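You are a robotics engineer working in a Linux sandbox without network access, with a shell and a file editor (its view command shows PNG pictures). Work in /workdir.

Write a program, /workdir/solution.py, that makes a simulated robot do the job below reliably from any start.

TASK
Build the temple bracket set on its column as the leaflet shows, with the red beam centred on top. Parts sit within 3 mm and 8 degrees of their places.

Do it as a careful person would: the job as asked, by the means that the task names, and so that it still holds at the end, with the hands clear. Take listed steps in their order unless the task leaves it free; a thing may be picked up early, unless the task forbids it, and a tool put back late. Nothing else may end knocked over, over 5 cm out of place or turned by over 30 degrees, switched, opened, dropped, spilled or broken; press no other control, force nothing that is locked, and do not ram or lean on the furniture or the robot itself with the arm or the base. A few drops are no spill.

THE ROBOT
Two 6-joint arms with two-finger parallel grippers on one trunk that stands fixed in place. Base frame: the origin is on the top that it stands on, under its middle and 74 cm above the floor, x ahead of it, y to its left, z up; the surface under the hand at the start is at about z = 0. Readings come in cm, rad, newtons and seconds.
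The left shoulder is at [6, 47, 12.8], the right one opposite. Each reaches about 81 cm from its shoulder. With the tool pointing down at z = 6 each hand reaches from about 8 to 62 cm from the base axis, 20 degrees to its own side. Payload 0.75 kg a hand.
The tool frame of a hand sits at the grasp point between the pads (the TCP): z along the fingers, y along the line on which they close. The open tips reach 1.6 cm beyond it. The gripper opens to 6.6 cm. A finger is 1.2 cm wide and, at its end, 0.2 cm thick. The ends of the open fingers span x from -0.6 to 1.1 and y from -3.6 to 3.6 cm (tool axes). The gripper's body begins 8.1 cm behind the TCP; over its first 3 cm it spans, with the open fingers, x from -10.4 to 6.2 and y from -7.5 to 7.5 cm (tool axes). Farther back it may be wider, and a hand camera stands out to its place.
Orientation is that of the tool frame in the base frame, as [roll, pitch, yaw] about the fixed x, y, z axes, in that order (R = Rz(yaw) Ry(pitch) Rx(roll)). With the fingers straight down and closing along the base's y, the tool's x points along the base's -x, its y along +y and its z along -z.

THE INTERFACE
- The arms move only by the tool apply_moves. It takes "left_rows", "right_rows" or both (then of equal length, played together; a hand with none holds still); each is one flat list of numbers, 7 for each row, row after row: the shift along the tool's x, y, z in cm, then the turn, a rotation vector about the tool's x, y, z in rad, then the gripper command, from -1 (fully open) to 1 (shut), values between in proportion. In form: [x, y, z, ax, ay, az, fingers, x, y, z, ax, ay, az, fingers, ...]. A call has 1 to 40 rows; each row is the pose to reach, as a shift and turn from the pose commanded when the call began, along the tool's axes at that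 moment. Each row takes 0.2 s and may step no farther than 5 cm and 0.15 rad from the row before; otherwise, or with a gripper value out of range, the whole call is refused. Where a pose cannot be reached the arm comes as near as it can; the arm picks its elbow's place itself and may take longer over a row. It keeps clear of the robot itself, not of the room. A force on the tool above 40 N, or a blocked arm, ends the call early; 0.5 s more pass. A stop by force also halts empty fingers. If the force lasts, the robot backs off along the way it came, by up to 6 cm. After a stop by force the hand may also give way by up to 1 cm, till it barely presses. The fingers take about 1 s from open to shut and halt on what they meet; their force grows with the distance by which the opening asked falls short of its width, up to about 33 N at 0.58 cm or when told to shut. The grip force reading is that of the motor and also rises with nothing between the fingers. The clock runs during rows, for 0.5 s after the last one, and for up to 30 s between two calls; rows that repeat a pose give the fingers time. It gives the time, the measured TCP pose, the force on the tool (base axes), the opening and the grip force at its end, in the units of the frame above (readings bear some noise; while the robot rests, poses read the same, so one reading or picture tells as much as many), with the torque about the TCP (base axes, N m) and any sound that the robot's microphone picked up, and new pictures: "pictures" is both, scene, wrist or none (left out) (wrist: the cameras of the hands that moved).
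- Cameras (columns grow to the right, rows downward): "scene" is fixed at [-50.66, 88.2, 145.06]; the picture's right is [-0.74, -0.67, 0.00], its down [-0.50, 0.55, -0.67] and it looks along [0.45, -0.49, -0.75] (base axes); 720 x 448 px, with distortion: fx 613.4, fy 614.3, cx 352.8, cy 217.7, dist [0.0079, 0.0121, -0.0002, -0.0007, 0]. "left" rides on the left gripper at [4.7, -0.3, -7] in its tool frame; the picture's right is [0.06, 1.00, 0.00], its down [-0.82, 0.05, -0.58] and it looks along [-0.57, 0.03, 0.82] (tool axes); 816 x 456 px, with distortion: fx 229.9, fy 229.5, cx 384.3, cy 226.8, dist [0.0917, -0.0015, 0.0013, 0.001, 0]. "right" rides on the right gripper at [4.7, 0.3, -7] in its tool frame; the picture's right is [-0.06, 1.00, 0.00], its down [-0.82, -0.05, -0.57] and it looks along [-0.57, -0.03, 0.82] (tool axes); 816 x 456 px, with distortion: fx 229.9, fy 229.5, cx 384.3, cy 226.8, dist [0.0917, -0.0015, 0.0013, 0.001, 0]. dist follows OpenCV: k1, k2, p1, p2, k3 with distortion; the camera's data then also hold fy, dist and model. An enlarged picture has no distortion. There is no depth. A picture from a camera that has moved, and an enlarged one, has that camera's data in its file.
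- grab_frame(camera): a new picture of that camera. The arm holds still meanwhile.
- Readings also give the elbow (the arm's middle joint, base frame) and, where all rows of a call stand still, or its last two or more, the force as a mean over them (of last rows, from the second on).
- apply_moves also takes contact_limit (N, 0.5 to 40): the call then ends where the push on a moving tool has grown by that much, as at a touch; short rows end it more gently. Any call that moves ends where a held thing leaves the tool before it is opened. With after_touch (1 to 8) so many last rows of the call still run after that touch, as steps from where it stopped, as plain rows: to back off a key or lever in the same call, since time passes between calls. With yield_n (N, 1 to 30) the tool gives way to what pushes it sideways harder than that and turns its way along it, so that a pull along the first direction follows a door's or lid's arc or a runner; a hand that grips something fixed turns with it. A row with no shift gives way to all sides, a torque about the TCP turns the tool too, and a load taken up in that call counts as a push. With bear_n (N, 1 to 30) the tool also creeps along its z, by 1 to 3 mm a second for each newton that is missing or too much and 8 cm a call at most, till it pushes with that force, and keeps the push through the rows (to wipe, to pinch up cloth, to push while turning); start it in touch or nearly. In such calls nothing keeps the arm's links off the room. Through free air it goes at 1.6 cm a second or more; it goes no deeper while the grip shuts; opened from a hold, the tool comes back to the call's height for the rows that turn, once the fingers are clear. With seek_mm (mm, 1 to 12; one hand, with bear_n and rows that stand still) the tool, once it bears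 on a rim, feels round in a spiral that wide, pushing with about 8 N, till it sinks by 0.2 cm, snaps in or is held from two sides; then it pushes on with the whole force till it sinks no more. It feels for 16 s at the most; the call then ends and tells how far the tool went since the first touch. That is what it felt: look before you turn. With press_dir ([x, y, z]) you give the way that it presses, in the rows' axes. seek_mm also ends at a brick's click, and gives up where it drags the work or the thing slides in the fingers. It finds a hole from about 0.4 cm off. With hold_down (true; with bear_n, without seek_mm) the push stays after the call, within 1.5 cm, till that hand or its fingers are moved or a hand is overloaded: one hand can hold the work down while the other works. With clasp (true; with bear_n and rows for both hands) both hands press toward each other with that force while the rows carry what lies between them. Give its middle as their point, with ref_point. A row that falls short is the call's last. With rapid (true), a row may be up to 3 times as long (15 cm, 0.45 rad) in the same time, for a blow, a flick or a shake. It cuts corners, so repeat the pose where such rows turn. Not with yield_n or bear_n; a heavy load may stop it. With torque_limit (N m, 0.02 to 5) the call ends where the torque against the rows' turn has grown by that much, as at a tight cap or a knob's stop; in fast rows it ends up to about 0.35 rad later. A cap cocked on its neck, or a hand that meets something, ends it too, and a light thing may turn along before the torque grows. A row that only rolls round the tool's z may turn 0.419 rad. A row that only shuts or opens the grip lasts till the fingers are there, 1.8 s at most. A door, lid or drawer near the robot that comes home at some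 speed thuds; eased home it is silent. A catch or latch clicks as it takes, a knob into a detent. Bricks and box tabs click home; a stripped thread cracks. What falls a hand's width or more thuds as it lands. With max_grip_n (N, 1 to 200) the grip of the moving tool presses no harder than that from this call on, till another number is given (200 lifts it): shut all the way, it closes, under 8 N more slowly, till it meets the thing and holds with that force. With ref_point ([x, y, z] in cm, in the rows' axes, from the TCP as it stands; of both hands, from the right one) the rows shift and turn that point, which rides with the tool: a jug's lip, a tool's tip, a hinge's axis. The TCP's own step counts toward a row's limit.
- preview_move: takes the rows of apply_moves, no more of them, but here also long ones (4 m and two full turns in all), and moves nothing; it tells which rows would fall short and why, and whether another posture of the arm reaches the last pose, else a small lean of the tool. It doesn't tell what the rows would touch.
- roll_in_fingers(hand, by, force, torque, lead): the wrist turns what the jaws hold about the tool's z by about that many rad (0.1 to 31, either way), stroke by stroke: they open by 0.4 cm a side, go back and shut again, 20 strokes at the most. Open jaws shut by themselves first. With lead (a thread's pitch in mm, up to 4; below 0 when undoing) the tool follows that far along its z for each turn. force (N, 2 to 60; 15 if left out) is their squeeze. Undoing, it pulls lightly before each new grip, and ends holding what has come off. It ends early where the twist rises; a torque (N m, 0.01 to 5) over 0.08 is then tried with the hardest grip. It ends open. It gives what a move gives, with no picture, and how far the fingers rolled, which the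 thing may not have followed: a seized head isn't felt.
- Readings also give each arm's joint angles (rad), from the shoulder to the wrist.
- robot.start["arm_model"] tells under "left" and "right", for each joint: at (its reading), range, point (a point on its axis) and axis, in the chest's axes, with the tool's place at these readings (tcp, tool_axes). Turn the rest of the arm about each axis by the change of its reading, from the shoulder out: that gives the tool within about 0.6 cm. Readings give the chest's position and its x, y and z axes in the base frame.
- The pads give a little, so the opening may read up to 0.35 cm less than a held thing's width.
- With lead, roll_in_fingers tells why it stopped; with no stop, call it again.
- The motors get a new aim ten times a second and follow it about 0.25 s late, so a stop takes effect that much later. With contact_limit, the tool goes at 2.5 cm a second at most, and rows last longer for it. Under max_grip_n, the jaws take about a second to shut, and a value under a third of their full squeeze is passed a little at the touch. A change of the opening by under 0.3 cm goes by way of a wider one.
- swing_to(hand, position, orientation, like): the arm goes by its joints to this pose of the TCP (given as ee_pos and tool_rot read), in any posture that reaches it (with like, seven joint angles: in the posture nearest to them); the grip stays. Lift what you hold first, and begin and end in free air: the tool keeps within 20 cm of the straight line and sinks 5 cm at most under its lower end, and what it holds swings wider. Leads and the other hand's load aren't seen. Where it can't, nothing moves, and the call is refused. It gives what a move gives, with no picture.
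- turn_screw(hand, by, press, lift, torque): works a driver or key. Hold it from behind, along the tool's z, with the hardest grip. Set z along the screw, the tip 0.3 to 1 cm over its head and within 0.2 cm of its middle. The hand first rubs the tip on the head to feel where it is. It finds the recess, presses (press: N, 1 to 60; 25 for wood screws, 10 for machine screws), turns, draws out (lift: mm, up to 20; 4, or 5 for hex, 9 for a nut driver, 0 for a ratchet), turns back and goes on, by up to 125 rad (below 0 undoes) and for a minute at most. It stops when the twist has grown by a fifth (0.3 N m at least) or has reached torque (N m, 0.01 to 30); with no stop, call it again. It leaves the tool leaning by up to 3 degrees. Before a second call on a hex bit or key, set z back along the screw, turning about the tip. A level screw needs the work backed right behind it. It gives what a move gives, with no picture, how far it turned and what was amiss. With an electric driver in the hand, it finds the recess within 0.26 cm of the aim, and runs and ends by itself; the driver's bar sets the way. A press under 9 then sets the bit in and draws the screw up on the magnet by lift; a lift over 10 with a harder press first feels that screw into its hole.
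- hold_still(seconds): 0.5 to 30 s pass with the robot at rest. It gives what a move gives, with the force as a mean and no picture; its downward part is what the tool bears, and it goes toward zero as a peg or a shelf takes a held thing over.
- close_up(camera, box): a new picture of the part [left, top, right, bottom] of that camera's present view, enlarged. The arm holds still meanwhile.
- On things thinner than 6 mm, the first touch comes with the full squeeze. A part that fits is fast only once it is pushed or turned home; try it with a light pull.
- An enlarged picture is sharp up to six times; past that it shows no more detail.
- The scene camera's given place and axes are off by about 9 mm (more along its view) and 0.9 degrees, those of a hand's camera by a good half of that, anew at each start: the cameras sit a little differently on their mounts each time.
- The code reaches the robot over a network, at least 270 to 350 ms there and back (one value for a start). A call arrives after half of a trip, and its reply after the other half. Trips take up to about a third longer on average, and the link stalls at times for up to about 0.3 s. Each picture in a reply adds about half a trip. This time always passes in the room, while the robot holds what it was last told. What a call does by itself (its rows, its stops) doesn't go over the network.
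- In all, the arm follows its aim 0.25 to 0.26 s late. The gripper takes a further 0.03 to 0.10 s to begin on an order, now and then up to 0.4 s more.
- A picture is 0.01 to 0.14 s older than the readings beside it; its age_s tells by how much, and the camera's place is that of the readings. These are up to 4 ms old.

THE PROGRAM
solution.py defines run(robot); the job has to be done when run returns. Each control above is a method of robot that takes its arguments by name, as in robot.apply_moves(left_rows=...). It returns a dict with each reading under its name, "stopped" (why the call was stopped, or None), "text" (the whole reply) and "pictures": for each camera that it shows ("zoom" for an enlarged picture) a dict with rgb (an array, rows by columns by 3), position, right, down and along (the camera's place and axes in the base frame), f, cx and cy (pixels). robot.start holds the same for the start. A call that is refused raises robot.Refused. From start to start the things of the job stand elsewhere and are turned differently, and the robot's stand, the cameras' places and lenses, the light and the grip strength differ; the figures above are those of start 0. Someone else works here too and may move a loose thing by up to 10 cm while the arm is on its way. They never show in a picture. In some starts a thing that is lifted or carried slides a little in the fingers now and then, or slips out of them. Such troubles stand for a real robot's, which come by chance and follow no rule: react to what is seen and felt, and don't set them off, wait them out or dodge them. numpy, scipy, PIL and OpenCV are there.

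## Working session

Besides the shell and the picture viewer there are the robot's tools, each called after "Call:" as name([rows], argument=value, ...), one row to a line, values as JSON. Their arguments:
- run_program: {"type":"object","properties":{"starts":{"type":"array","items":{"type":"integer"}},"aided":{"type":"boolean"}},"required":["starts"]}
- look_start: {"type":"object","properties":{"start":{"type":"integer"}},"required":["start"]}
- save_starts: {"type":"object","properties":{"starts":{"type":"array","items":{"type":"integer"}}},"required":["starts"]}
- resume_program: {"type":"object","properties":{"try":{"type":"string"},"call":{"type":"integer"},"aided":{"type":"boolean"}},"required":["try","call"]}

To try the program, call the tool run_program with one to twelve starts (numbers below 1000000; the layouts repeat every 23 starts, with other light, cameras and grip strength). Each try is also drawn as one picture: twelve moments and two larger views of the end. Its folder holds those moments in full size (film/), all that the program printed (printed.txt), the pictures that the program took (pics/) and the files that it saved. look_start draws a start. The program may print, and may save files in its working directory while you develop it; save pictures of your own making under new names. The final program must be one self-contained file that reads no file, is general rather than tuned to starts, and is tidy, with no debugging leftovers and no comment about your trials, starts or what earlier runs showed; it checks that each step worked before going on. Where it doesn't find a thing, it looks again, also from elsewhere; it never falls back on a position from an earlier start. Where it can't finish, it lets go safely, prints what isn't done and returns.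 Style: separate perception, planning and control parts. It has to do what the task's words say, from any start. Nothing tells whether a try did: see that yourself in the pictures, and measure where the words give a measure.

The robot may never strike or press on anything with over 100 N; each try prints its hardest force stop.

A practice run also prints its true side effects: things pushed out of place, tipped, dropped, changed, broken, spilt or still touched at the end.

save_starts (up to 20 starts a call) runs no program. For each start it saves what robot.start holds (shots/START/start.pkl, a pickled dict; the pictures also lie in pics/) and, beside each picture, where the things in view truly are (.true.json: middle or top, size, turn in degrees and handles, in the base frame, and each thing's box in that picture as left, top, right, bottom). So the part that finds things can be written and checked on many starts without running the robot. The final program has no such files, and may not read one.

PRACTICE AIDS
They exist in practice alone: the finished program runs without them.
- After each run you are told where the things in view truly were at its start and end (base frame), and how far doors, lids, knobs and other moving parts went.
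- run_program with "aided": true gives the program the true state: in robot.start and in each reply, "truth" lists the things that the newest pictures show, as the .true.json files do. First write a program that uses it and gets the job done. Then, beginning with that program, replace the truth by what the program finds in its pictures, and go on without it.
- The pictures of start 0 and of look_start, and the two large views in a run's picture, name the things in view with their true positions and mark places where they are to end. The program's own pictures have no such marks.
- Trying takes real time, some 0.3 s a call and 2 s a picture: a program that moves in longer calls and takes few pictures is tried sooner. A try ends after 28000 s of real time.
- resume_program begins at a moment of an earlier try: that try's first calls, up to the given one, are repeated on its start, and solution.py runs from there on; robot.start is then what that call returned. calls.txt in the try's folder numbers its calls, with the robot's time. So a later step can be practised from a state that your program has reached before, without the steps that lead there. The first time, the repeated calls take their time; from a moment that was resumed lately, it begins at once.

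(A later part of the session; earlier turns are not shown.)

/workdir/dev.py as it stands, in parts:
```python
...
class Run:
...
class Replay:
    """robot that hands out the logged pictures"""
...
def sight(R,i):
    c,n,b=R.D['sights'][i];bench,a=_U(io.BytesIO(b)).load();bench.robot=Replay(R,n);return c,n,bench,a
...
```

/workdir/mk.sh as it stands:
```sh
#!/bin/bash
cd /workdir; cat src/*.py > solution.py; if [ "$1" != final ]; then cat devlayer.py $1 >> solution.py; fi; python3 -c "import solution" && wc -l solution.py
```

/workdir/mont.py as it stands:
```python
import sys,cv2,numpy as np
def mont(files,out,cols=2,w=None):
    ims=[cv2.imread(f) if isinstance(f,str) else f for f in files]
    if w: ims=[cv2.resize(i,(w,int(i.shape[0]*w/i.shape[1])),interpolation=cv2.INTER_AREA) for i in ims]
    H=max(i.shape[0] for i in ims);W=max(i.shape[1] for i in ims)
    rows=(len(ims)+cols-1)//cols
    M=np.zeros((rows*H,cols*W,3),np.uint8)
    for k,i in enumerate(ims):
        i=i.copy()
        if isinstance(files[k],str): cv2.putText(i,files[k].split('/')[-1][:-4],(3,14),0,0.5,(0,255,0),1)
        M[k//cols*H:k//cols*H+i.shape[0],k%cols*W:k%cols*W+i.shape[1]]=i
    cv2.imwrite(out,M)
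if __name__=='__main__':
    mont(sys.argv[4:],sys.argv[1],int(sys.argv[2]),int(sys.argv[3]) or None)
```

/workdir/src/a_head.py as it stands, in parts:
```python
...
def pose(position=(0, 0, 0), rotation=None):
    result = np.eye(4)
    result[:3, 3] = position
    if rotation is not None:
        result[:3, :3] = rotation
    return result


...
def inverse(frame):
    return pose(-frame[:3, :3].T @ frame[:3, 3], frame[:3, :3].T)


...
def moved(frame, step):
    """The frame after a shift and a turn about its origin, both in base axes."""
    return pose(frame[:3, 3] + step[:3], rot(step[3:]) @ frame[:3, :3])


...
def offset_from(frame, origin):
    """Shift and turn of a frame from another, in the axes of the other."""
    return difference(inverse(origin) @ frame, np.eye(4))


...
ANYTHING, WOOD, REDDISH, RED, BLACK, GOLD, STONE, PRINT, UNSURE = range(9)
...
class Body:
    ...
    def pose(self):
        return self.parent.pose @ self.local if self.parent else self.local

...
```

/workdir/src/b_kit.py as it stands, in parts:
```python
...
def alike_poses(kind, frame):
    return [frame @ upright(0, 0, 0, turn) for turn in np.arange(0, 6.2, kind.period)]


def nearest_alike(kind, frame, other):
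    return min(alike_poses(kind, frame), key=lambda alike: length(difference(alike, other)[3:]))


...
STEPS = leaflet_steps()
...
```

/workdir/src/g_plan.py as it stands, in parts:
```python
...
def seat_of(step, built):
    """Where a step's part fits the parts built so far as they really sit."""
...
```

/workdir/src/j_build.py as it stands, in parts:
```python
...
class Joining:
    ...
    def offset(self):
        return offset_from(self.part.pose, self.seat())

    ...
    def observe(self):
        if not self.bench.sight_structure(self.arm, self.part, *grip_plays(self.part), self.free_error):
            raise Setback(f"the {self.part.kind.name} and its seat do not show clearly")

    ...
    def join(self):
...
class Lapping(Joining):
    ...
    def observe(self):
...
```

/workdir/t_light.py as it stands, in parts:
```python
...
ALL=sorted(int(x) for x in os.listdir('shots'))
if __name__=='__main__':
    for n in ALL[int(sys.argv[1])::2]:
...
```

```bash
cd /workdir && cat > t_replay.py <<'E'
"""t_replay.py run step [v]: re-observes a logged join with the present code"""
from dev import *
def V(v): return '['+' '.join('%.2f'%x for x in v[:3])+'|'+' '.join('%.1f'%np.degrees(x) for x in v[3:])+']'
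def replay(R,number,limit=99,anchor=True):
    J=None;out=[]
    for i in range(len(R.D['sights'])):
        c,n,b,a=sight(R,i);arm=a[0]
        if len(b.built)!=number or not arm.held:
            if J: break
            continue
        if J is None:
            step=STEPS[number];seat=seat_of(step,b.built)
            ch=int(np.argmin([abs(offset_from(arm.held.pose,f)[5]) for f in alike_poses(step.kind,seat)]))
            J=(Lapping if step.kind.material==BLACK else Joining)(b,arm,step,ch)
        else:
            A=J.arm;e=A.error;A.reading=arm.reading;A.tool.local=moved(A.reading,e);A.travelled=arm.travelled
        J.bench.robot=J.arm.robot=Replay(R,n)
        try: J.observe();ok=''
        except Setback: ok='UNCLEAR'
        except IndexError: break
        if len(out)==1 and anchor: J.free_error=J.arm.error
        rel=offset_from(J.part.pose,nearest_alike(J.step.kind,J.bench.built[-1 if J.step.kind.material==BLACK else J.step.base].pose@inverse(STEPS[number-1 if J.step.kind.material==BLACK else J.step.base].place)@J.step.place,J.part.pose))
        out.append((c,J.offset(),J.arm.error,rel,ok))
        if len(out)>=limit: break
    return out
if __name__=='__main__':
    for c,o,e,rel,ok in replay(Run(sys.argv[1]),int(sys.argv[2]),int(sys.argv[3])): print(c,V(o),'err',V(e),'rel',V(rel),ok)
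E
export OMP_NUM_THREADS=1 OPENBLAS_NUM_THREADS=1; python3 t_replay.py 037_start149 3 13; python3 t_replay.py 035_start147 11 18; python3 t_replay.py 036_start178 12 9; python3 t_replay.py 037_start111 12 4; python3 t_replay.py 037_start173 12 3
```

```text
145 [-1.54 -0.44 5.33|-0.5 6.4 0.5] err [-1.34 -0.81 0.12|-2.9 -1.5 -0.5] rel [-1.61 -0.44 5.33|-0.5 6.2 0.2] 
148 [-0.73 -0.36 3.46|-1.4 29.4 0.6] err [-1.38 -0.77 0.00|-2.8 -1.4 -0.2] rel [-0.78 -0.33 3.46|-1.7 29.0 0.4] 
166 [0.47 -0.00 2.96|0.9 5.7 -1.0] err [-1.45 -0.91 0.25|-3.5 -0.9 -0.6] rel [0.44 -0.02 2.97|0.3 5.0 -1.6] 
170 [0.31 0.03 1.96|0.9 8.0 -0.5] err [-1.39 -0.83 0.39|-2.4 -1.5 -0.5] rel [0.27 0.03 1.95|0.9 7.4 -0.6] 
174 [0.40 0.08 1.59|1.1 6.4 -0.1] err [-1.41 -0.85 0.36|-2.7 -1.4 -0.4] rel [0.40 0.06 1.60|1.3 6.2 0.4] 
182 [0.28 0.07 1.30|1.4 7.0 -0.2] err [-1.45 -0.83 0.33|-2.5 -1.4 -0.4] rel [0.31 0.06 1.27|1.4 6.7 0.1] 
190 [-0.07 0.13 0.92|0.1 7.3 0.7] err [-1.37 -1.03 0.14|-2.4 -1.5 -0.2] rel [0.02 0.06 0.94|0.4 9.2 -0.1] 
198 [-0.07 0.10 0.70|2.1 -4.5 2.4] err [-1.32 -1.06 0.34|-1.4 -1.6 0.6] rel [-0.04 0.09 0.70|3.0 -4.1 2.4] 
201 [-0.01 0.24 0.58|1.7 -7.4 2.1] err [-1.24 -0.99 0.26|-2.7 -1.3 0.1] rel [0.00 0.19 0.57|1.4 -7.2 3.4] 
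207 [-0.20 0.08 1.21|1.7 -5.4 0.9] err [-1.37 -0.99 0.49|-2.6 -1.6 -0.2] rel [-0.14 0.02 1.22|1.9 -4.6 0.5] 
213 [-0.47 0.09 1.29|1.3 -6.0 0.8] err [-1.37 -0.99 0.49|-2.6 -1.6 -0.2] rel [-0.41 0.02 1.30|1.5 -5.1 0.4] UNCLEAR
219 [-0.80 0.12 1.32|0.7 -6.6 0.8] err [-1.37 -0.99 0.49|-2.6 -1.6 -0.2] rel [-0.74 0.05 1.34|0.9 -5.8 0.4] UNCLEAR
225 [-0.98 0.14 1.41|1.0 -7.5 1.1] err [-1.37 -0.99 0.49|-2.6 -1.6 -0.2] rel [-0.92 0.08 1.44|1.3 -6.7 0.7] UNCLEAR
625 [-0.27 -0.47 3.07|-0.5 0.5 -1.2] err [0.27 -0.54 -0.37|-0.3 0.9 -1.2] rel [-0.26 -0.47 3.07|-0.5 0.7 -1.2] 
628 [-0.10 -0.04 1.44|-0.4 0.7 -0.2] err [0.23 -0.56 -0.34|-0.4 1.2 -1.0] rel [-0.09 -0.04 1.44|-0.5 0.7 -0.2] 
634 [-0.23 -0.04 0.68|-1.8 2.2 0.0] err [0.16 -0.58 -0.29|-0.5 1.6 -0.8] rel [-0.23 -0.04 0.68|-1.8 2.1 0.0] 
640 [0.09 -0.09 0.85|-1.3 1.1 -0.5] err [0.25 -0.55 -0.26|-0.4 1.4 -0.9] rel [0.08 -0.09 0.85|-1.4 0.2 -0.5] 
646 [0.14 -0.04 0.89|-1.3 0.7 -0.1] err [0.22 -0.56 -0.25|-0.4 1.5 -0.8] rel [0.13 -0.04 0.89|-1.5 -0.2 -0.1] 
652 [0.39 0.01 0.93|-1.0 -0.2 -0.0] err [0.22 -0.56 -0.25|-0.4 1.5 -0.7] rel [0.38 0.01 0.94|-1.1 -0.9 -0.0] 
658 [0.31 -0.02 1.03|-0.4 -0.5 -0.1] err [0.25 -0.58 -0.23|-0.5 1.4 -0.8] rel [0.29 -0.02 1.03|-0.4 -1.5 -0.1] 
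661 [0.20 0.03 0.20|-0.9 -0.0 -0.4] err [0.19 -0.56 -0.26|-0.4 1.3 -0.8] rel [0.20 0.03 0.21|-0.9 -1.4 -0.4] 
666 [0.12 -0.02 1.00|-0.2 0.1 -0.3] err [0.17 -0.53 -0.20|-0.3 1.7 -0.8] rel [0.10 -0.02 1.00|-0.2 -0.7 -0.3] 
672 [0.43 -0.05 0.97|0.1 -1.5 -0.4] err [0.19 -0.54 -0.25|-0.5 1.6 -0.8] rel [0.43 -0.05 0.97|0.1 -2.1 -0.4] 
676 [0.26 0.02 0.34|-0.2 -1.2 -0.2] err [0.13 -0.57 -0.22|-0.3 1.4 -0.8] rel [0.25 0.02 0.35|-0.2 -2.9 -0.2] 
681 [0.47 0.04 0.52|0.1 -1.1 -0.2] err [0.22 -0.57 -0.27|-0.4 1.4 -0.9] rel [0.47 0.04 0.52|0.1 -1.4 -0.2] 
687 [0.37 -0.05 0.92|-0.5 -0.7 0.2] err [0.21 -0.57 -0.25|-0.4 1.5 -0.8] rel [0.36 -0.05 0.93|-0.5 -1.2 0.2] 
693 [0.60 0.12 0.88|-0.3 -1.7 0.2] err [0.12 -0.58 -0.34|-0.5 1.5 -0.8] rel [0.60 0.12 0.88|-0.4 -1.7 0.2] 
699 [0.50 -0.04 1.06|-0.1 -1.9 -0.3] err [0.17 -0.59 -0.26|-0.6 1.5 -0.8] rel [0.50 -0.03 1.07|-0.3 -2.1 -0.3] 
704 [0.44 0.03 0.54|-0.5 -1.7 -0.0] err [0.13 -0.56 -0.20|-0.4 1.3 -0.9] rel [0.42 0.03 0.55|-0.2 -3.5 -0.1] 
709 [0.56 0.05 0.70|-0.3 -1.2 -0.1] err [0.19 -0.57 -0.19|-0.4 1.5 -0.9] rel [0.55 0.05 0.70|-0.4 -2.1 -0.1] 
715 [0.79 -0.05 0.81|-0.9 -2.1 0.1] err [0.14 -0.59 -0.20|-0.7 1.7 -0.8] rel [0.79 -0.05 0.81|-1.1 -2.1 0.1] 
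736 [-0.24 -0.30 4.13|-15.3 3.9 0.3] err [-0.19 0.81 -0.09|-3.8 -1.8 3.0] rel [-0.25 -0.28 4.13|-15.6 3.8 0.3] 
739 [-0.13 0.03 1.62|-1.8 0.3 0.6] err [-0.24 0.82 0.06|-5.1 -1.6 3.8] rel [-0.13 0.06 1.62|-2.7 0.4 0.6] 
745 [-0.13 -0.10 0.93|-1.8 0.4 -0.8] err [-0.15 0.89 0.18|-5.3 -1.6 3.9] rel [-0.13 -0.09 0.93|-2.8 0.1 -0.8] 
751 [-0.10 -0.11 0.87|-1.9 0.4 -0.1] err [-0.14 0.87 0.19|-5.3 -1.4 4.0] rel [-0.10 -0.09 0.87|-3.1 -0.1 -0.1] 
757 [-0.04 -0.00 0.79|-0.3 0.2 1.0] err [-0.20 0.86 0.13|-5.2 -1.6 4.4] rel [-0.04 0.01 0.79|-0.9 0.1 1.0] 
763 [0.05 -0.04 0.80|0.4 0.3 0.2] err [-0.17 0.86 0.11|-5.1 -1.5 4.2] rel [0.05 -0.04 0.80|-0.1 0.5 0.2] 
768 [0.06 -0.04 0.39|-0.6 -0.0 -0.6] err [-0.18 0.88 0.14|-5.3 -1.4 3.9] rel [0.05 -0.03 0.39|-1.6 -0.7 -0.6] 
772 [0.01 -0.02 0.98|0.3 0.0 0.4] err [-0.18 0.90 0.15|-5.1 -1.5 4.3] rel [0.01 -0.01 0.98|-0.2 -0.1 0.4] 
778 [0.20 0.12 1.24|12.6 -0.3 -1.8] err [-0.14 0.90 0.13|-4.5 -1.9 4.0] rel [0.19 0.12 1.25|12.8 -0.5 -1.7] 
676 [-0.19 -0.40 3.72|-14.7 0.2 1.7] err [0.30 -0.25 -0.20|2.7 -0.2 1.6] rel [-0.17 -0.38 3.72|-15.0 0.4 1.7] 
680 [-0.24 -0.33 3.52|-9.6 3.7 2.9] err [0.29 -0.28 -0.12|2.4 -0.1 1.5] rel [-0.22 -0.32 3.52|-9.8 4.0 2.9] 
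683 [0.01 -0.22 1.34|-5.5 1.8 0.6] err [0.22 -0.22 -0.20|2.7 -0.3 1.2] rel [0.01 -0.22 1.34|-5.4 2.0 0.6] 
689 [-0.01 -0.24 0.85|-5.1 0.1 -0.3] err [0.28 -0.27 -0.15|2.5 -0.4 1.2] rel [-0.01 -0.24 0.85|-5.0 0.2 -0.3] 
593 [-0.29 -0.28 3.32|-19.3 1.5 -0.3] err [0.01 0.15 -0.38|0.1 0.9 1.8] rel [-0.30 -0.27 3.32|-19.6 1.3 -0.4] 
597 [-0.02 -0.44 3.47|-14.5 -2.4 -3.8] err [-0.02 0.11 -0.47|-0.0 0.7 1.9] rel [-0.03 -0.43 3.47|-14.6 -2.7 -3.8] 
600 [-0.05 -0.26 1.59|-10.1 1.3 -5.4] err [-0.02 0.13 -0.37|0.2 0.9 1.7] rel [-0.06 -0.25 1.59|-10.4 1.0 -5.4] 
```

```bash
cd /workdir && export OMP_NUM_THREADS=1 OPENBLAS_NUM_THREADS=1; (python3 t_plan.py $(seq 0 11) > /tmp/p1 &) ; python3 t_plan.py $(seq 12 22) > /tmp/p2; sleep 5; cat /tmp/p1 /tmp/p2 | awk -F'|' '{print substr($1,1,6),"3:",$3,"9:",$9,"11:",$11,"12:",$12}'
```

```text
0 4s L 3:  L:2/20  9:  L:2/30  11:  R:11/10  12:  L:3/-40 
1 7s R 3:  L>7/-10r10 R:0  9:  L>3 R:0  11:  R:10  12:  R:7/-20r10b0.1 
2 3s R 3:  R:1/10  9:  R:0  11:  R:11/-20b0.8  12:  R:1/20 
3 10s  3:  R:0  9:  R:10/30r10  11:  R:10  12:  R>14/-10b-0.1EAR L:0/-20 
4 13s  3:  L>4/10 R:0  9:  R:0  11:  R:16/-30b-0.2  12:  R>16b-0.0e R:0/-20 
5 4s R 3:  R:0  9:  L>3/10 R:0  11:  R:10/-10  12:  R:0/-20 
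6 6s R 3:  R:5/30  9:  L>4/20 R:0  11:  R:14/20b0.7  12:  L>3/-10 R:0/-10 
7 3s R 3:  L>4 R:1/-10  9:  R:1/-10  11:  R:10/-10  12:  R:1/10 
8 3s R 3:  L:2/10  9:  L:1/20  11:  R:11/10b0.9  12:  R:12/40 
9 13s  3:  L:2/20  9:  L:8/-40  11:  R>20/-10 R:17/-40  12:  R:1/10 
10 6s  3:  R:6/30  9:  L>4/10 R:1/-10  11:  R:10/-10  12:  R>20/-10r10b-1.0EAR R:0/-10 
12 5s  3:  L:2  9:  R:1/20  11:  R:10/-10  12:  R:12/-20r19 
13 4s  3:  L:1/10  9:  R:2  11:  R:10/-10  12:  R:0/-20 
14 7s  3:  L:4/30  9:  R:2/20  11:  R:18/10r10  12:  R:6/-30r10 
15 8s  3:  L>3 R:0  9:  L>3 R:0  11:  R:10/-10  12:  R>21/30b-0.7EAR L:0/-10 
16 3s  3:  R:0  9:  R:5/-30r10  11:  R:12/30  12:  R:5/10b-0.2 
17 17s 3:  L>6 R:3/-10  9:  L>6/-10 R:3/-30  11:  R:12/-30  12:  R:17/30e 
18 5s  3:  R:3/30  9:  L>4/-10 R:0  11:  R:11/-20  12:  R:5/-20r10 
19 8s  3:  R:1/-10  9:  L>3 R:0  11:  L:15/-50r10  12:  R:10r19b0.9 
20 4s  3:  R:1/10  9:  L>9/10r19 R:0/10  11:  R:10  12:  R:3/30 
21 4s  3:  R:2/20  9:  L>3/10 R:0/10  11:  R:11/-30  12:  R:1/20 
22 4s  3:  L>3 R:0  9:  L>7/30 R:0/10  11:  R:10/10  12:  R:3/-40 
```

```bash
cd /workdir && tail -1 /tmp/p1; ./mk.sh
```

```text
11 4s L:0/-20 | R:2/20 | L:3/-30 | R:10/-10 | R:10/-10 | R:10/-10 | R:10/-10 | R:3/40 | L:3/-30 | R:10/-10 | R:10/-20 | R:5/-30r10 | R:0 |
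2535 solution.py
```

Call:
run_program(starts=[149,147,70,72,74,75,76,82])

```text
start 149: the program ran to its end; ended at 924 s after 719 calls; force stops 0; side effects: none; picture: runs/038_start149/film.png
truly, at the start (base frame, cm): stone-footed column middle [19.6, -7.1, 4.5], turned 7.0 degrees; large bearing block middle [24.4, 6.0, 1.8], turned 162.0 degrees; short reddish arm middle [8.2, 16.2, 1.6], turned 138.0 degrees; short black arm middle [25.2, 15.3, 1.6], turned -152.0 degrees; long reddish arm middle [37.2, 15.8, 1.6], turned 88.0 degrees; long black arm middle [46.4, 7.9, 1.6], turned -61.0 degrees; small bearing block middle [41.2, -41.9, 1.2], turned 134.0 degrees; small bearing block middle [44.7, -15.1, 1.2], turned -23.0 degrees; small bearing block middle [48.6, -47.6, 1.2], turned 91.0 degrees; small bearing block middle [33.0, -23.8, 1.2], turned -20.0 degrees; small bearing block middle [33.9, -29.6, 1.2], turned -34.0 degrees; small bearing block middle [21.6, -30.3, 1.2], turned 83.0 degrees; small bearing block middle [29.3, -54.0, 1.2], turned -36.0 degrees; eave beam middle [52.6, -35.7, 1.2], turned 173.0 degrees; lattice panel middle [39.8, 49.2, 6.5], turned 0.0 degrees; plain panel middle [39.8, 44.7, 6.5], turned 0.0 degrees
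truly, at the end (base frame, cm): stone-footed column middle [19.6, -7.1, 4.5], turned 7.0 degrees; large bearing block middle [19.6, -7.1, 9.6], turned 97.0 degrees; short reddish arm middle [19.7, -7.0, 11.4], turned 7.0 degrees; short black arm middle [19.6, -7.0, 11.4], turned 96.0 degrees; long reddish arm middle [19.7, -7.0, 15.3], turned 6.0 degrees; long black arm middle [19.7, -7.1, 15.3], turned -84.0 degrees; small bearing block middle [14.4, -7.6, 13.5], turned 7.0 degrees; small bearing block middle [25.0, -6.4, 13.5], turned -174.0 degrees; small bearing block middle [19.7, -7.1, 17.4], turned 6.0 degrees; small bearing block middle [19.1, -1.8, 13.6], turned 96.0 degrees; small bearing block middle [20.2, -12.3, 13.6], turned -84.0 degrees; small bearing block middle [28.6, -6.1, 17.4], turned -174.0 degrees; small bearing block middle [10.8, -8.1, 17.4], turned -174.0 degrees; eave beam middle [19.6, -7.1, 18.8], turned 6.0 degrees; plain panel middle [39.8, 44.7, 6.5], turned 0.0 degrees; lattice panel middle [39.8, 49.2, 6.5], turned 0.0 degrees
Setback: the small block does not show under the hand
Setback: the small block is not where it was
Setback: the small block and its seat do not show clearly

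start 147: the program ran to its end; ended at 981 s after 774 calls; force stops 0; side effects: none; picture: runs/038_start147/film.png
truly, at the start (base frame, cm): stone-footed column middle [40.5, -1.3, 4.5], turned 6.0 degrees; large bearing block middle [32.1, -27.1, 1.8], turned 95.0 degrees; short reddish arm middle [17.6, -4.9, 1.6], turned -176.0 degrees; short black arm middle [23.0, 17.1, 1.6], turned -70.0 degrees; long reddish arm middle [38.2, 19.2, 1.6], turned 128.0 degrees; long black arm middle [61.0, 21.7, 1.6], turned -80.0 degrees; small bearing block middle [36.7, -11.7, 1.2], turned -95.0 degrees; small bearing block middle [42.2, -15.7, 1.2], turned 110.0 degrees; small bearing block middle [27.8, -42.1, 1.2], turned -96.0 degrees; small bearing block middle [30.3, -13.5, 1.2], turned 169.0 degrees; small bearing block middle [18.9, -14.9, 1.2], turned 50.0 degrees; small bearing block middle [25.5, -19.3, 1.2], turned -79.0 degrees; small bearing block middle [48.6, -40.3, 1.2], turned -36.0 degrees; eave beam middle [48.3, -23.9, 1.2], turned -88.0 degrees; leaflet middle [64.1, -18.1, 13.3], turned -93.0 degrees; leaf halo middle [39.8, 40.2, 6.6], turned 0.0 degrees
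truly, at the end (base frame, cm): stone-footed column middle [40.5, -1.3, 4.5], turned 6.0 degrees; large bearing block middle [40.5, -1.4, 9.6], turned 96.0 degrees; short reddish arm middle [40.5, -1.4, 11.4], turned 7.0 degrees; short black arm middle [40.5, -1.3, 11.4], turned 96.0 degrees; long reddish arm middle [40.4, -1.3, 15.3], turned 7.0 degrees; long black arm middle [40.4, -1.3, 15.3], turned -84.0 degrees; small bearing block middle [39.9, 3.9, 13.6], turned -84.0 degrees; small bearing block middle [41.0, -6.6, 13.6], turned 96.0 degrees; small bearing block middle [35.2, -2.0, 13.5], turned -173.0 degrees; small bearing block middle [45.7, -0.7, 13.5], turned -173.0 degrees; small bearing block middle [49.3, -0.3, 17.4], turned 6.0 degrees; small bearing block middle [40.4, -1.4, 17.4], turned -174.0 degrees; small bearing block middle [31.4, -2.3, 17.4], turned -174.0 degrees; eave beam middle [40.5, -1.4, 18.8], turned -174.0 degrees; plain panel middle [39.8, 44.7, 6.5], turned 0.0 degrees; leaf halo middle [39.8, 40.2, 6.6], turned 0.0 degrees

start 70: the program ran to its end; ended at 888 s after 771 calls; force stops 0; side effects: none; picture: runs/038_start70/film.png
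truly, at the start (base frame, cm): stone-footed column middle [34.7, -11.5, 4.5], turned -91.0 degrees; large bearing block middle [22.4, 10.1, 1.8], turned -72.0 degrees; short reddish arm middle [16.1, -11.3, 1.6], turned 65.0 degrees; short black arm middle [30.3, 16.8, 1.6], turned 0.0 degrees; long reddish arm middle [41.5, 10.9, 1.6], turned -89.0 degrees; long black arm middle [46.2, 9.3, 1.6], turned -90.0 degrees; small bearing block middle [47.1, -17.0, 1.2], turned -89.0 degrees; small bearing block middle [52.1, -40.0, 1.2], turned -17.0 degrees; small bearing block middle [37.1, -23.1, 1.2], turned 145.0 degrees; small bearing block middle [22.0, -32.5, 1.2], turned 146.0 degrees; small bearing block middle [20.9, -40.4, 1.2], turned 111.0 degrees; small bearing block middle [28.0, -41.6, 1.2], turned -53.0 degrees; small bearing block middle [26.2, -55.2, 1.2], turned 118.0 degrees; eave beam middle [41.5, -43.4, 1.2], turned 105.0 degrees; arch panel middle [39.8, 48.6, 6.5], turned 0.0 degrees; lattice panel middle [39.8, 44.2, 6.5], turned 0.0 degrees
truly, at the end (base frame, cm): stone-footed column middle [34.7, -11.5, 4.5], turned -91.0 degrees; large bearing block middle [34.7, -11.5, 9.6], turned -1.0 degrees; short reddish arm middle [34.8, -11.5, 11.4], turned -91.0 degrees; short black arm middle [34.8, -11.5, 11.4], turned -1.0 degrees; long reddish arm middle [34.8, -11.5, 15.3], turned -91.0 degrees; long black arm middle [34.7, -11.5, 15.3], turned -1.0 degrees; small bearing block middle [40.1, -11.6, 13.6], turned 179.0 degrees; small bearing block middle [34.9, -6.2, 13.5], turned -91.0 degrees; small bearing block middle [29.5, -11.4, 13.6], turned 179.0 degrees; small bearing block middle [34.7, -11.5, 17.4], turned 89.0 degrees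; small bearing block middle [34.6, -20.5, 17.4], turned 89.0 degrees; small bearing block middle [34.7, -16.8, 13.5], turned -91.0 degrees; small bearing block middle [34.9, -2.5, 17.4], turned -91.0 degrees; eave beam middle [34.7, -11.6, 18.8], turned -91.0 degrees; arch panel middle [39.8, 48.6, 6.5], turned 0.0 degrees; lattice panel middle [39.8, 44.2, 6.5], turned 0.0 degrees

start 72: the program ran to its end; ended at 839 s after 650 calls; force stops 0; side effects: none; picture: runs/038_start72/film.png
truly, at the start (base frame, cm): stone-footed column middle [37.1, -4.9, 4.5], turned -86.0 degrees; large bearing block middle [23.6, -7.8, 1.8], turned -108.0 degrees; short reddish arm middle [15.9, 20.3, 1.6], turned -40.0 degrees; short black arm middle [17.0, 0.7, 1.6], turned -164.0 degrees; long reddish arm middle [37.0, 24.1, 1.6], turned 103.0 degrees; long black arm middle [48.1, -2.1, 1.6], turned -99.0 degrees; small bearing block middle [34.1, -29.3, 1.2], turned -25.0 degrees; small bearing block middle [41.6, -15.9, 1.2], turned -8.0 degrees; small bearing block middle [34.2, -23.6, 1.2], turned 174.0 degrees; small bearing block middle [21.3, -45.5, 1.2], turned -70.0 degrees; small bearing block middle [21.5, -20.4, 1.2], turned 118.0 degrees; small bearing block middle [31.3, -15.9, 1.2], turned -93.0 degrees; small bearing block middle [42.4, -47.9, 1.2], turned -99.0 degrees; eave beam middle [48.5, -32.7, 1.2], turned -92.0 degrees; arch panel middle [39.8, 53.6, 6.5], turned 0.0 degrees; lattice panel middle [39.8, 49.2, 6.5], turned 0.0 degrees
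truly, at the end (base frame, cm): stone-footed column middle [37.1, -4.9, 4.5], turned -86.0 degrees; large bearing block middle [37.1, -4.8, 9.6], turned 94.0 degrees; short reddish arm middle [37.1, -4.9, 11.4], turned -86.0 degrees; short black arm middle [37.1, -4.8, 11.4], turned 4.0 degrees; long reddish arm middle [37.1, -4.8, 15.3], turned -86.0 degrees; long black arm middle [37.1, -4.8, 15.3], turned -176.0 degrees; small bearing block middle [36.5, 4.2, 17.4], turned -86.0 degrees; small bearing block middle [31.8, -5.2, 13.6], turned -176.0 degrees; small bearing block middle [36.7, 0.4, 13.5], turned 94.0 degrees; small bearing block middle [37.8, -13.8, 17.4], turned -86.0 degrees; small bearing block middle [37.5, -10.2, 13.5], turned 94.0 degrees; small bearing block middle [42.4, -4.4, 13.6], turned -176.0 degrees; small bearing block middle [37.1, -4.8, 17.4], turned 94.0 degrees; eave beam middle [37.1, -4.8, 18.8], turned -86.0 degrees; plain panel middle [39.8, 44.8, 6.5], turned 0.0 degrees; lattice panel middle [39.8, 49.2, 6.5], turned 0.0 degrees

start 74: the program ran to its end; ended at 821 s after 647 calls; force stops 0; side effects: none; picture: runs/038_start74/film.png
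truly, at the start (base frame, cm): stone-footed column middle [35.2, -10.7, 4.5], turned -102.0 degrees; large bearing block middle [21.5, -16.5, 1.8], turned 21.0 degrees; short reddish arm middle [13.5, 19.7, 1.6], turned 144.0 degrees; short black arm middle [26.1, 7.9, 1.6], turned 50.0 degrees; long reddish arm middle [34.7, 22.5, 1.6], turned -90.0 degrees; long black arm middle [42.1, 16.9, 1.6], turned -107.0 degrees; small bearing block middle [13.5, -12.1, 1.2], turned 29.0 degrees; small bearing block middle [20.3, -8.7, 1.2], turned -89.0 degrees; small bearing block middle [38.2, -22.0, 1.2], turned -90.0 degrees; small bearing block middle [30.4, -40.8, 1.2], turned 15.0 degrees; small bearing block middle [38.2, -37.9, 1.2], turned 123.0 degrees; small bearing block middle [24.8, -43.2, 1.2], turned 58.0 degrees; small bearing block middle [49.8, -36.4, 1.2], turned -162.0 degrees; eave beam middle [47.3, -11.9, 1.2], turned 98.0 degrees; leaflet middle [63.8, -10.0, 13.3], turned -92.0 degrees
truly, at the end (base frame, cm): stone-footed column middle [35.3, -10.7, 4.5], turned -102.0 degrees; large bearing block middle [35.3, -10.7, 9.6], turned 168.0 degrees; short reddish arm middle [35.3, -10.8, 11.4], turned -102.0 degrees; short black arm middle [35.3, -10.8, 11.4], turned -12.0 degrees; long reddish arm middle [35.3, -10.9, 15.3], turned 78.0 degrees; long black arm middle [35.3, -10.9, 15.3], turned 168.0 degrees; small bearing block middle [36.3, -5.5, 13.5], turned 78.0 degrees; small bearing block middle [40.5, -11.9, 13.6], turned -12.0 degrees; small bearing block middle [30.1, -9.8, 13.6], turned -12.0 degrees; small bearing block middle [33.5, -19.7, 17.4], turned 78.0 degrees; small bearing block middle [34.2, -16.0, 13.5], turned 78.0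 degrees; small bearing block middle [37.1, -2.1, 17.4], turned 78.0 degrees; small bearing block middle [35.3, -10.8, 17.4], turned -102.0 degrees; eave beam middle [35.2, -10.8, 18.8], turned 78.0 degrees; plain panel middle [39.8, 44.7, 6.5], turned 0.0 degrees; lattice panel middle [39.8, 49.2, 6.5], turned 0.0 degrees

start 75: the program ran to its end; ended at 957 s after 786 calls; force stops 0; side effects: none; picture: runs/038_start75/film.png
truly, at the start (base frame, cm): stone-footed column middle [40.1, -18.8, 4.5], turned 20.0 degrees; large bearing block middle [23.7, -0.3, 1.8], turned -101.0 degrees; short reddish arm middle [17.6, 17.3, 1.6], turned -92.0 degrees; short black arm middle [28.4, 14.7, 1.6], turned -102.0 degrees; long reddish arm middle [38.9, 23.5, 1.6], turned 87.0 degrees; long black arm middle [44.9, 13.6, 1.6], turned -84.0 degrees; small bearing block middle [38.1, 7.3, 1.2], turned -42.0 degrees; small bearing block middle [35.8, -0.8, 1.2], turned -73.0 degrees; small bearing block middle [30.0, -7.7, 1.2], turned -142.0 degrees; small bearing block middle [22.2, -10.6, 1.2], turned 82.0 degrees; small bearing block middle [37.5, -40.8, 1.2], turned 137.0 degrees; small bearing block middle [27.7, -47.8, 1.2], turned -117.0 degrees; small bearing block middle [19.4, -40.1, 1.2], turned 48.0 degrees; eave beam middle [46.6, -43.4, 1.2], turned -82.0 degrees; leaflet middle [64.0, -7.6, 13.3], turned -87.0 degrees; leaf halo middle [39.8, 40.2, 6.6], turned 0.0 degrees
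truly, at the end (base frame, cm): stone-footed column middle [40.1, -18.8, 4.5], turned 20.0 degrees; large bearing block middle [40.1, -18.7, 9.6], turned -160.0 degrees; short reddish arm middle [40.0, -18.7, 11.4], turned -160.0 degrees; short black arm middle [40.1, -18.7, 11.4], turned -70.0 degrees; long reddish arm middle [40.2, -18.7, 15.3], turned 20.0 degrees; long black arm middle [40.2, -18.7, 15.3], turned 110.0 degrees; small bearing block middle [31.7, -21.6, 17.4], turned 19.0 degrees; small bearing block middle [41.9, -23.6, 13.6], turned -70.0 degrees; small bearing block middle [38.3, -13.6, 13.6], turned 110.0 degrees; small bearing block middle [45.0, -16.9, 13.5], turned 20.0 degrees; small bearing block middle [35.0, -20.5, 13.5], turned 20.0 degrees; small bearing block middle [40.1, -18.7, 17.4], turned -161.0 degrees; small bearing block middle [48.6, -15.7, 17.4], turned -161.0 degrees; eave beam middle [40.0, -18.7, 18.8], turned -160.0 degrees; plain panel middle [39.8, 44.7, 6.5], turned 0.0 degrees; leaf halo middle [39.8, 40.2, 6.6], turned 0.0 degrees
Setback: the short reddish arm and its seat do not show clearly

start 76: the program ran to its end; ended at 912 s after 727 calls; force stops 0; side effects: none; picture: runs/038_start76/film.png
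truly, at the start (base frame, cm): stone-footed column middle [42.7, -20.9, 4.5], turned -177.0 degrees; large bearing block middle [40.7, 7.0, 1.8], turned 117.0 degrees; short reddish arm middle [20.9, 4.7, 1.6], turned 100.0 degrees; short black arm middle [44.9, 24.1, 1.6], turned -63.0 degrees; long reddish arm middle [30.2, -2.7, 1.6], turned 76.0 degrees; long black arm middle [12.9, 6.2, 1.6], turned 75.0 degrees; small bearing block middle [37.8, -1.7, 1.2], turned 134.0 degrees; small bearing block middle [20.3, -30.0, 1.2], turned -10.0 degrees; small bearing block middle [31.2, -50.6, 1.2], turned -5.0 degrees; small bearing block middle [38.0, -48.9, 1.2], turned 131.0 degrees; small bearing block middle [41.4, -35.4, 1.2], turned 65.0 degrees; small bearing block middle [21.6, -24.1, 1.2], turned -50.0 degrees; small bearing block middle [22.0, -41.1, 1.2], turned -11.0 degrees; eave beam middle [48.7, -47.2, 1.2], turned 93.0 degrees; arch panel middle [39.8, 48.6, 6.5], turned 0.0 degrees; lattice panel middle [39.8, 44.2, 6.5], turned 0.0 degrees
truly, at the end (base frame, cm): stone-footed column middle [42.7, -20.9, 4.5], turned -177.0 degrees; large bearing block middle [42.7, -21.0, 9.6], turned 93.0 degrees; short reddish arm middle [42.7, -21.0, 11.4], turned -177.0 degrees; short black arm middle [42.7, -21.0, 11.4], turned -87.0 degrees; long reddish arm middle [42.8, -21.0, 15.3], turned 3.0 degrees; long black arm middle [42.8, -21.0, 15.3], turned -87.0 degrees; small bearing block middle [43.1, -26.3, 13.6], turned 93.0 degrees; small bearing block middle [37.4, -21.2, 13.5], turned -177.0 degrees; small bearing block middle [42.8, -21.0, 17.4], turned 3.0 degrees; small bearing block middle [33.7, -21.4, 17.4], turned 3.0 degrees; small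 bearing block middle [42.5, -15.7, 13.6], turned 93.0 degrees; small bearing block middle [48.0, -20.7, 13.5], turned -177.0 degrees; small bearing block middle [51.8, -20.5, 17.4], turned -177.0 degrees; eave beam middle [42.8, -21.0, 18.8], turned 3.0 degrees; arch panel middle [39.8, 48.6, 6.5], turned 0.0 degrees; lattice panel middle [39.8, 44.2, 6.5], turned 0.0 degrees
Setback: the small block does not show under the hand
Setback: the small block is not where it was

start 82: the program ran to its end; ended at 783 s after 627 calls; force stops 0; side effects: none; picture: runs/038_start82/film.png
truly, at the start (base frame, cm): stone-footed column middle [18.1, -8.0, 4.5], turned -27.0 degrees; large bearing block middle [14.7, 7.6, 1.8], turned 6.0 degrees; short reddish arm middle [28.8, 11.7, 1.6], turned -61.0 degrees; short black arm middle [9.7, 22.2, 1.6], turned 175.0 degrees; long reddish arm middle [48.5, 21.6, 1.6], turned 121.0 degrees; long black arm middle [34.0, -12.8, 1.6], turned 102.0 degrees; small bearing block middle [34.4, -41.3, 1.2], turned -31.0 degrees; small bearing block middle [46.9, -20.4, 1.2], turned -71.0 degrees; small bearing block middle [26.9, -38.0, 1.2], turned 6.0 degrees; small bearing block middle [32.0, -55.6, 1.2], turned -30.0 degrees; small bearing block middle [25.3, -24.0, 1.2], turned 70.0 degrees; small bearing block middle [32.3, -31.1, 1.2], turned -144.0 degrees; small bearing block middle [43.0, -10.9, 1.2], turned 43.0 degrees; eave beam middle [43.7, -47.9, 1.2], turned 107.0 degrees; arch panel middle [39.8, 48.6, 6.5], turned 0.0 degrees; lattice panel middle [39.8, 44.2, 6.5], turned 0.0 degrees
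truly, at the end (base frame, cm): stone-footed column middle [18.1, -8.0, 4.5], turned -27.0 degrees; large bearing block middle [18.1, -8.0, 9.6], turned -117.0 degrees; short reddish arm middle [18.0, -8.0, 11.4], turned 153.0 degrees; short black arm middle [18.0, -8.0, 11.4], turned 63.0 degrees; long reddish arm middle [18.1, -8.1, 15.3], turned 153.0 degrees; long black arm middle [18.1, -8.1, 15.3], turned 63.0 degrees; small bearing block middle [18.1, -8.1, 17.4], turned -27.0 degrees; small bearing block middle [26.1, -12.2, 17.4], turned -27.0 degrees; small bearing block middle [13.3, -5.7, 13.5], turned 153.0 degrees; small bearing block middle [10.0, -4.0, 17.4], turned -27.0 degrees; small bearing block middle [15.7, -12.8, 13.6], turned 63.0 degrees; small bearing block middle [20.5, -3.3, 13.6], turned -117.0 degrees; small bearing block middle [22.8, -10.5, 13.5], turned 153.0 degrees; eave beam middle [18.0, -8.1, 18.8], turned 153.0 degrees; lattice panel middle [39.8, 44.2, 6.5], turned 0.0 degrees; arch panel middle [39.8, 48.6, 6.5], turned 0.0 degrees
```

```bash
cd /workdir && python3 st.py 038 | cut -c1-420; python3 t_err.py 038 | tail -8
```

```text
038_start147 L 1r+ 2r+ 3l+-++ 4r+ 5r+ 6r+ 7r+ sd 8r+ 9l++ 10r+ sd 11r-+ 12r+ 13r+ END 980.5 c774 cpu96
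038_start149 L2 1l+ 2r+ 3l++ 4r+ 5r+ 6r+ 7r+ 8r+ 9l+-++ 10r+ 11r+ [c615 nosight] [c619 moved] 12r [c638 unclear] 12r+ 13r+ END 923.5 c719 cpu131
038_start70 L 1r+ 2r+ sd 3r++ 4r+ 5r+ 6r+ 7r+ sd 8r+ sd 9r++ 10r+ 11r+ 12r+ 13r+ END 888.2 c771 cpu95
038_start72 L2 1r+ 2l+ 3r++ 4r+ 5r+ 6r+ 7r+ 8l+ 9r++ 10r+ 11r+ 12r+ 13r+ END 839.0 c650 cpu105
038_start74 L 1r+ 2l+ 3r++ 4r+ 5r+ 6r+ 7r+ 8l+ sd 9r++ 10r+ 11r+ 12r+ 13r+ END 820.9 c647 cpu113
038_start75 L 1r+ 2r [c70 unclear] 2r+ 3r+-+-++ 4r+ 5r+ 6r+ 7r+ sd 8r+ sd 9r++ 10r+ 11r+ sd 12r+ 13r+ END 956.3 c786 cpu99
038_start76 L 1r+ 2r+ sd 3r+-++ 4r+ 5r+ 6r+ [c377 nosight] [c381 moved] L 7r+ 8r+ 9r++ 10r+ 11r+ 12r+ 13r+ END 912.0 c727 cpu100
038_start82 L3 1r+ 2l+ 3l++ 4r+ 5r+ 6r+ 7r+ 8l+ 9r++ 10r+ 11r+ 12r+ 13r+ END 783.0 c627 cpu105
10 21 mean [ 0.01 -0.01  0.06 -0.    0.04 -0.02] 90% [0.03 0.04 0.13 0.2  0.3  0.2 ]
11 26 mean [ 0.    0.    0.   -0.04  0.04  0.03] 90% [0.07 0.02 0.05 0.2  0.2  0.2 ]
12 24 mean [-0.    0.    0.01  0.06  0.1   0.05] 90% [0.04 0.03 0.09 0.27 0.34 0.2 ]
13 41 mean [-0.01 -0.   -0.    0.01  0.03  0.04] 90% [0.05 0.06 0.08 0.2  0.2  0.2 ]
3 along after dip [-0.08  0.08 -0.04 -0.09 -0.09 -0.08 -0.07 -0.07]
3 along at end [-0.02  0.07  0.05  0.01 -0.05 -0.01 -0.09 -0.03]
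9 along after dip [-0.09 -0.15 -0.2  -0.16 -0.09 -0.08 -0.16 -0.06]
9 along at end [ 0.02  0.07  0.04 -0.    0.04  0.1   0.03 -0.03]
```

```bash
cd /workdir && cp -r src bak/11 && ls && wc -l src/* && cat mk.sh && python3 st.py 038 | head -150
```

```text
acc.py
all_truth.txt
an1.py
an2.py
bak
bench.sh
bundle.py
colstat.py
crop.py
dev.py
devlayer.py
dimfit.py
dimfit2.py
dimfit3.py
ed.py
exp
lg.py
light
log.txt
mk.sh
mont.py
o1.txt
o2.txt
pics
plot_layouts.py
pre.sh
rooms.pkl
rows.pkl
runs
shots
show.py
solution.py
src
st.py
st.sh
start0
t1.py
t2.py
t3.py
t_askew.py
t_askew2.py
t_askew3.py
t_band.py
t_bench.py
t_berth.py
t_blk.py
t_bshow.py
t_cal.py
t_dist.py
t_drop.py
t_e10.py
t_e6.py
t_e7.py
t_e9.py
t_err.py
t_find.py
t_find2.py
t_finds.py
t_idle.py
t_light.py
t_light2.py
t_mock.py
t_near.py
t_nudge.py
t_plan.py
t_replay.py
t_room.py
t_slips.py
t_susp.py
v
walls.py
   198 src/a_head.py
   165 src/b_kit.py
   311 src/c_fit.py
   292 src/d_find.py
    47 src/e_room.py
    50 src/f_kin.py
   418 src/g_plan.py
   241 src/h_arm.py
   257 src/i_watch.py
   476 src/j_build.py
  2455 total
#!/bin/bash
cd /workdir; cat src/*.py > solution.py; if [ "$1" != final ]; then cat devlayer.py $1 >> solution.py; fi; python3 -c "import solution" && wc -l solution.py
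038_start147 L 1r+ 2r+ 3l+-++ 4r+ 5r+ 6r+ 7r+ sd 8r+ 9l++ 10r+ sd 11r-+ 12r+ 13r+ END 980.5 c774 cpu96
038_start149 L2 1l+ 2r+ 3l++ 4r+ 5r+ 6r+ 7r+ 8r+ 9l+-++ 10r+ 11r+ [c615 nosight] [c619 moved] 12r [c638 unclear] 12r+ 13r+ END 923.5 c719 cpu131
038_start70 L 1r+ 2r+ sd 3r++ 4r+ 5r+ 6r+ 7r+ sd 8r+ sd 9r++ 10r+ 11r+ 12r+ 13r+ END 888.2 c771 cpu95
038_start72 L2 1r+ 2l+ 3r++ 4r+ 5r+ 6r+ 7r+ 8l+ 9r++ 10r+ 11r+ 12r+ 13r+ END 839.0 c650 cpu105
038_start74 L 1r+ 2l+ 3r++ 4r+ 5r+ 6r+ 7r+ 8l+ sd 9r++ 10r+ 11r+ 12r+ 13r+ END 820.9 c647 cpu113
038_start75 L 1r+ 2r [c70 unclear] 2r+ 3r+-+-++ 4r+ 5r+ 6r+ 7r+ sd 8r+ sd 9r++ 10r+ 11r+ sd 12r+ 13r+ END 956.3 c786 cpu99
038_start76 L 1r+ 2r+ sd 3r+-++ 4r+ 5r+ 6r+ [c377 nosight] [c381 moved] L 7r+ 8r+ 9r++ 10r+ 11r+ 12r+ 13r+ END 912.0 c727 cpu100
038_start82 L3 1r+ 2l+ 3l++ 4r+ 5r+ 6r+ 7r+ 8l+ 9r++ 10r+ 11r+ 12r+ 13r+ END 783.0 c627 cpu105
```

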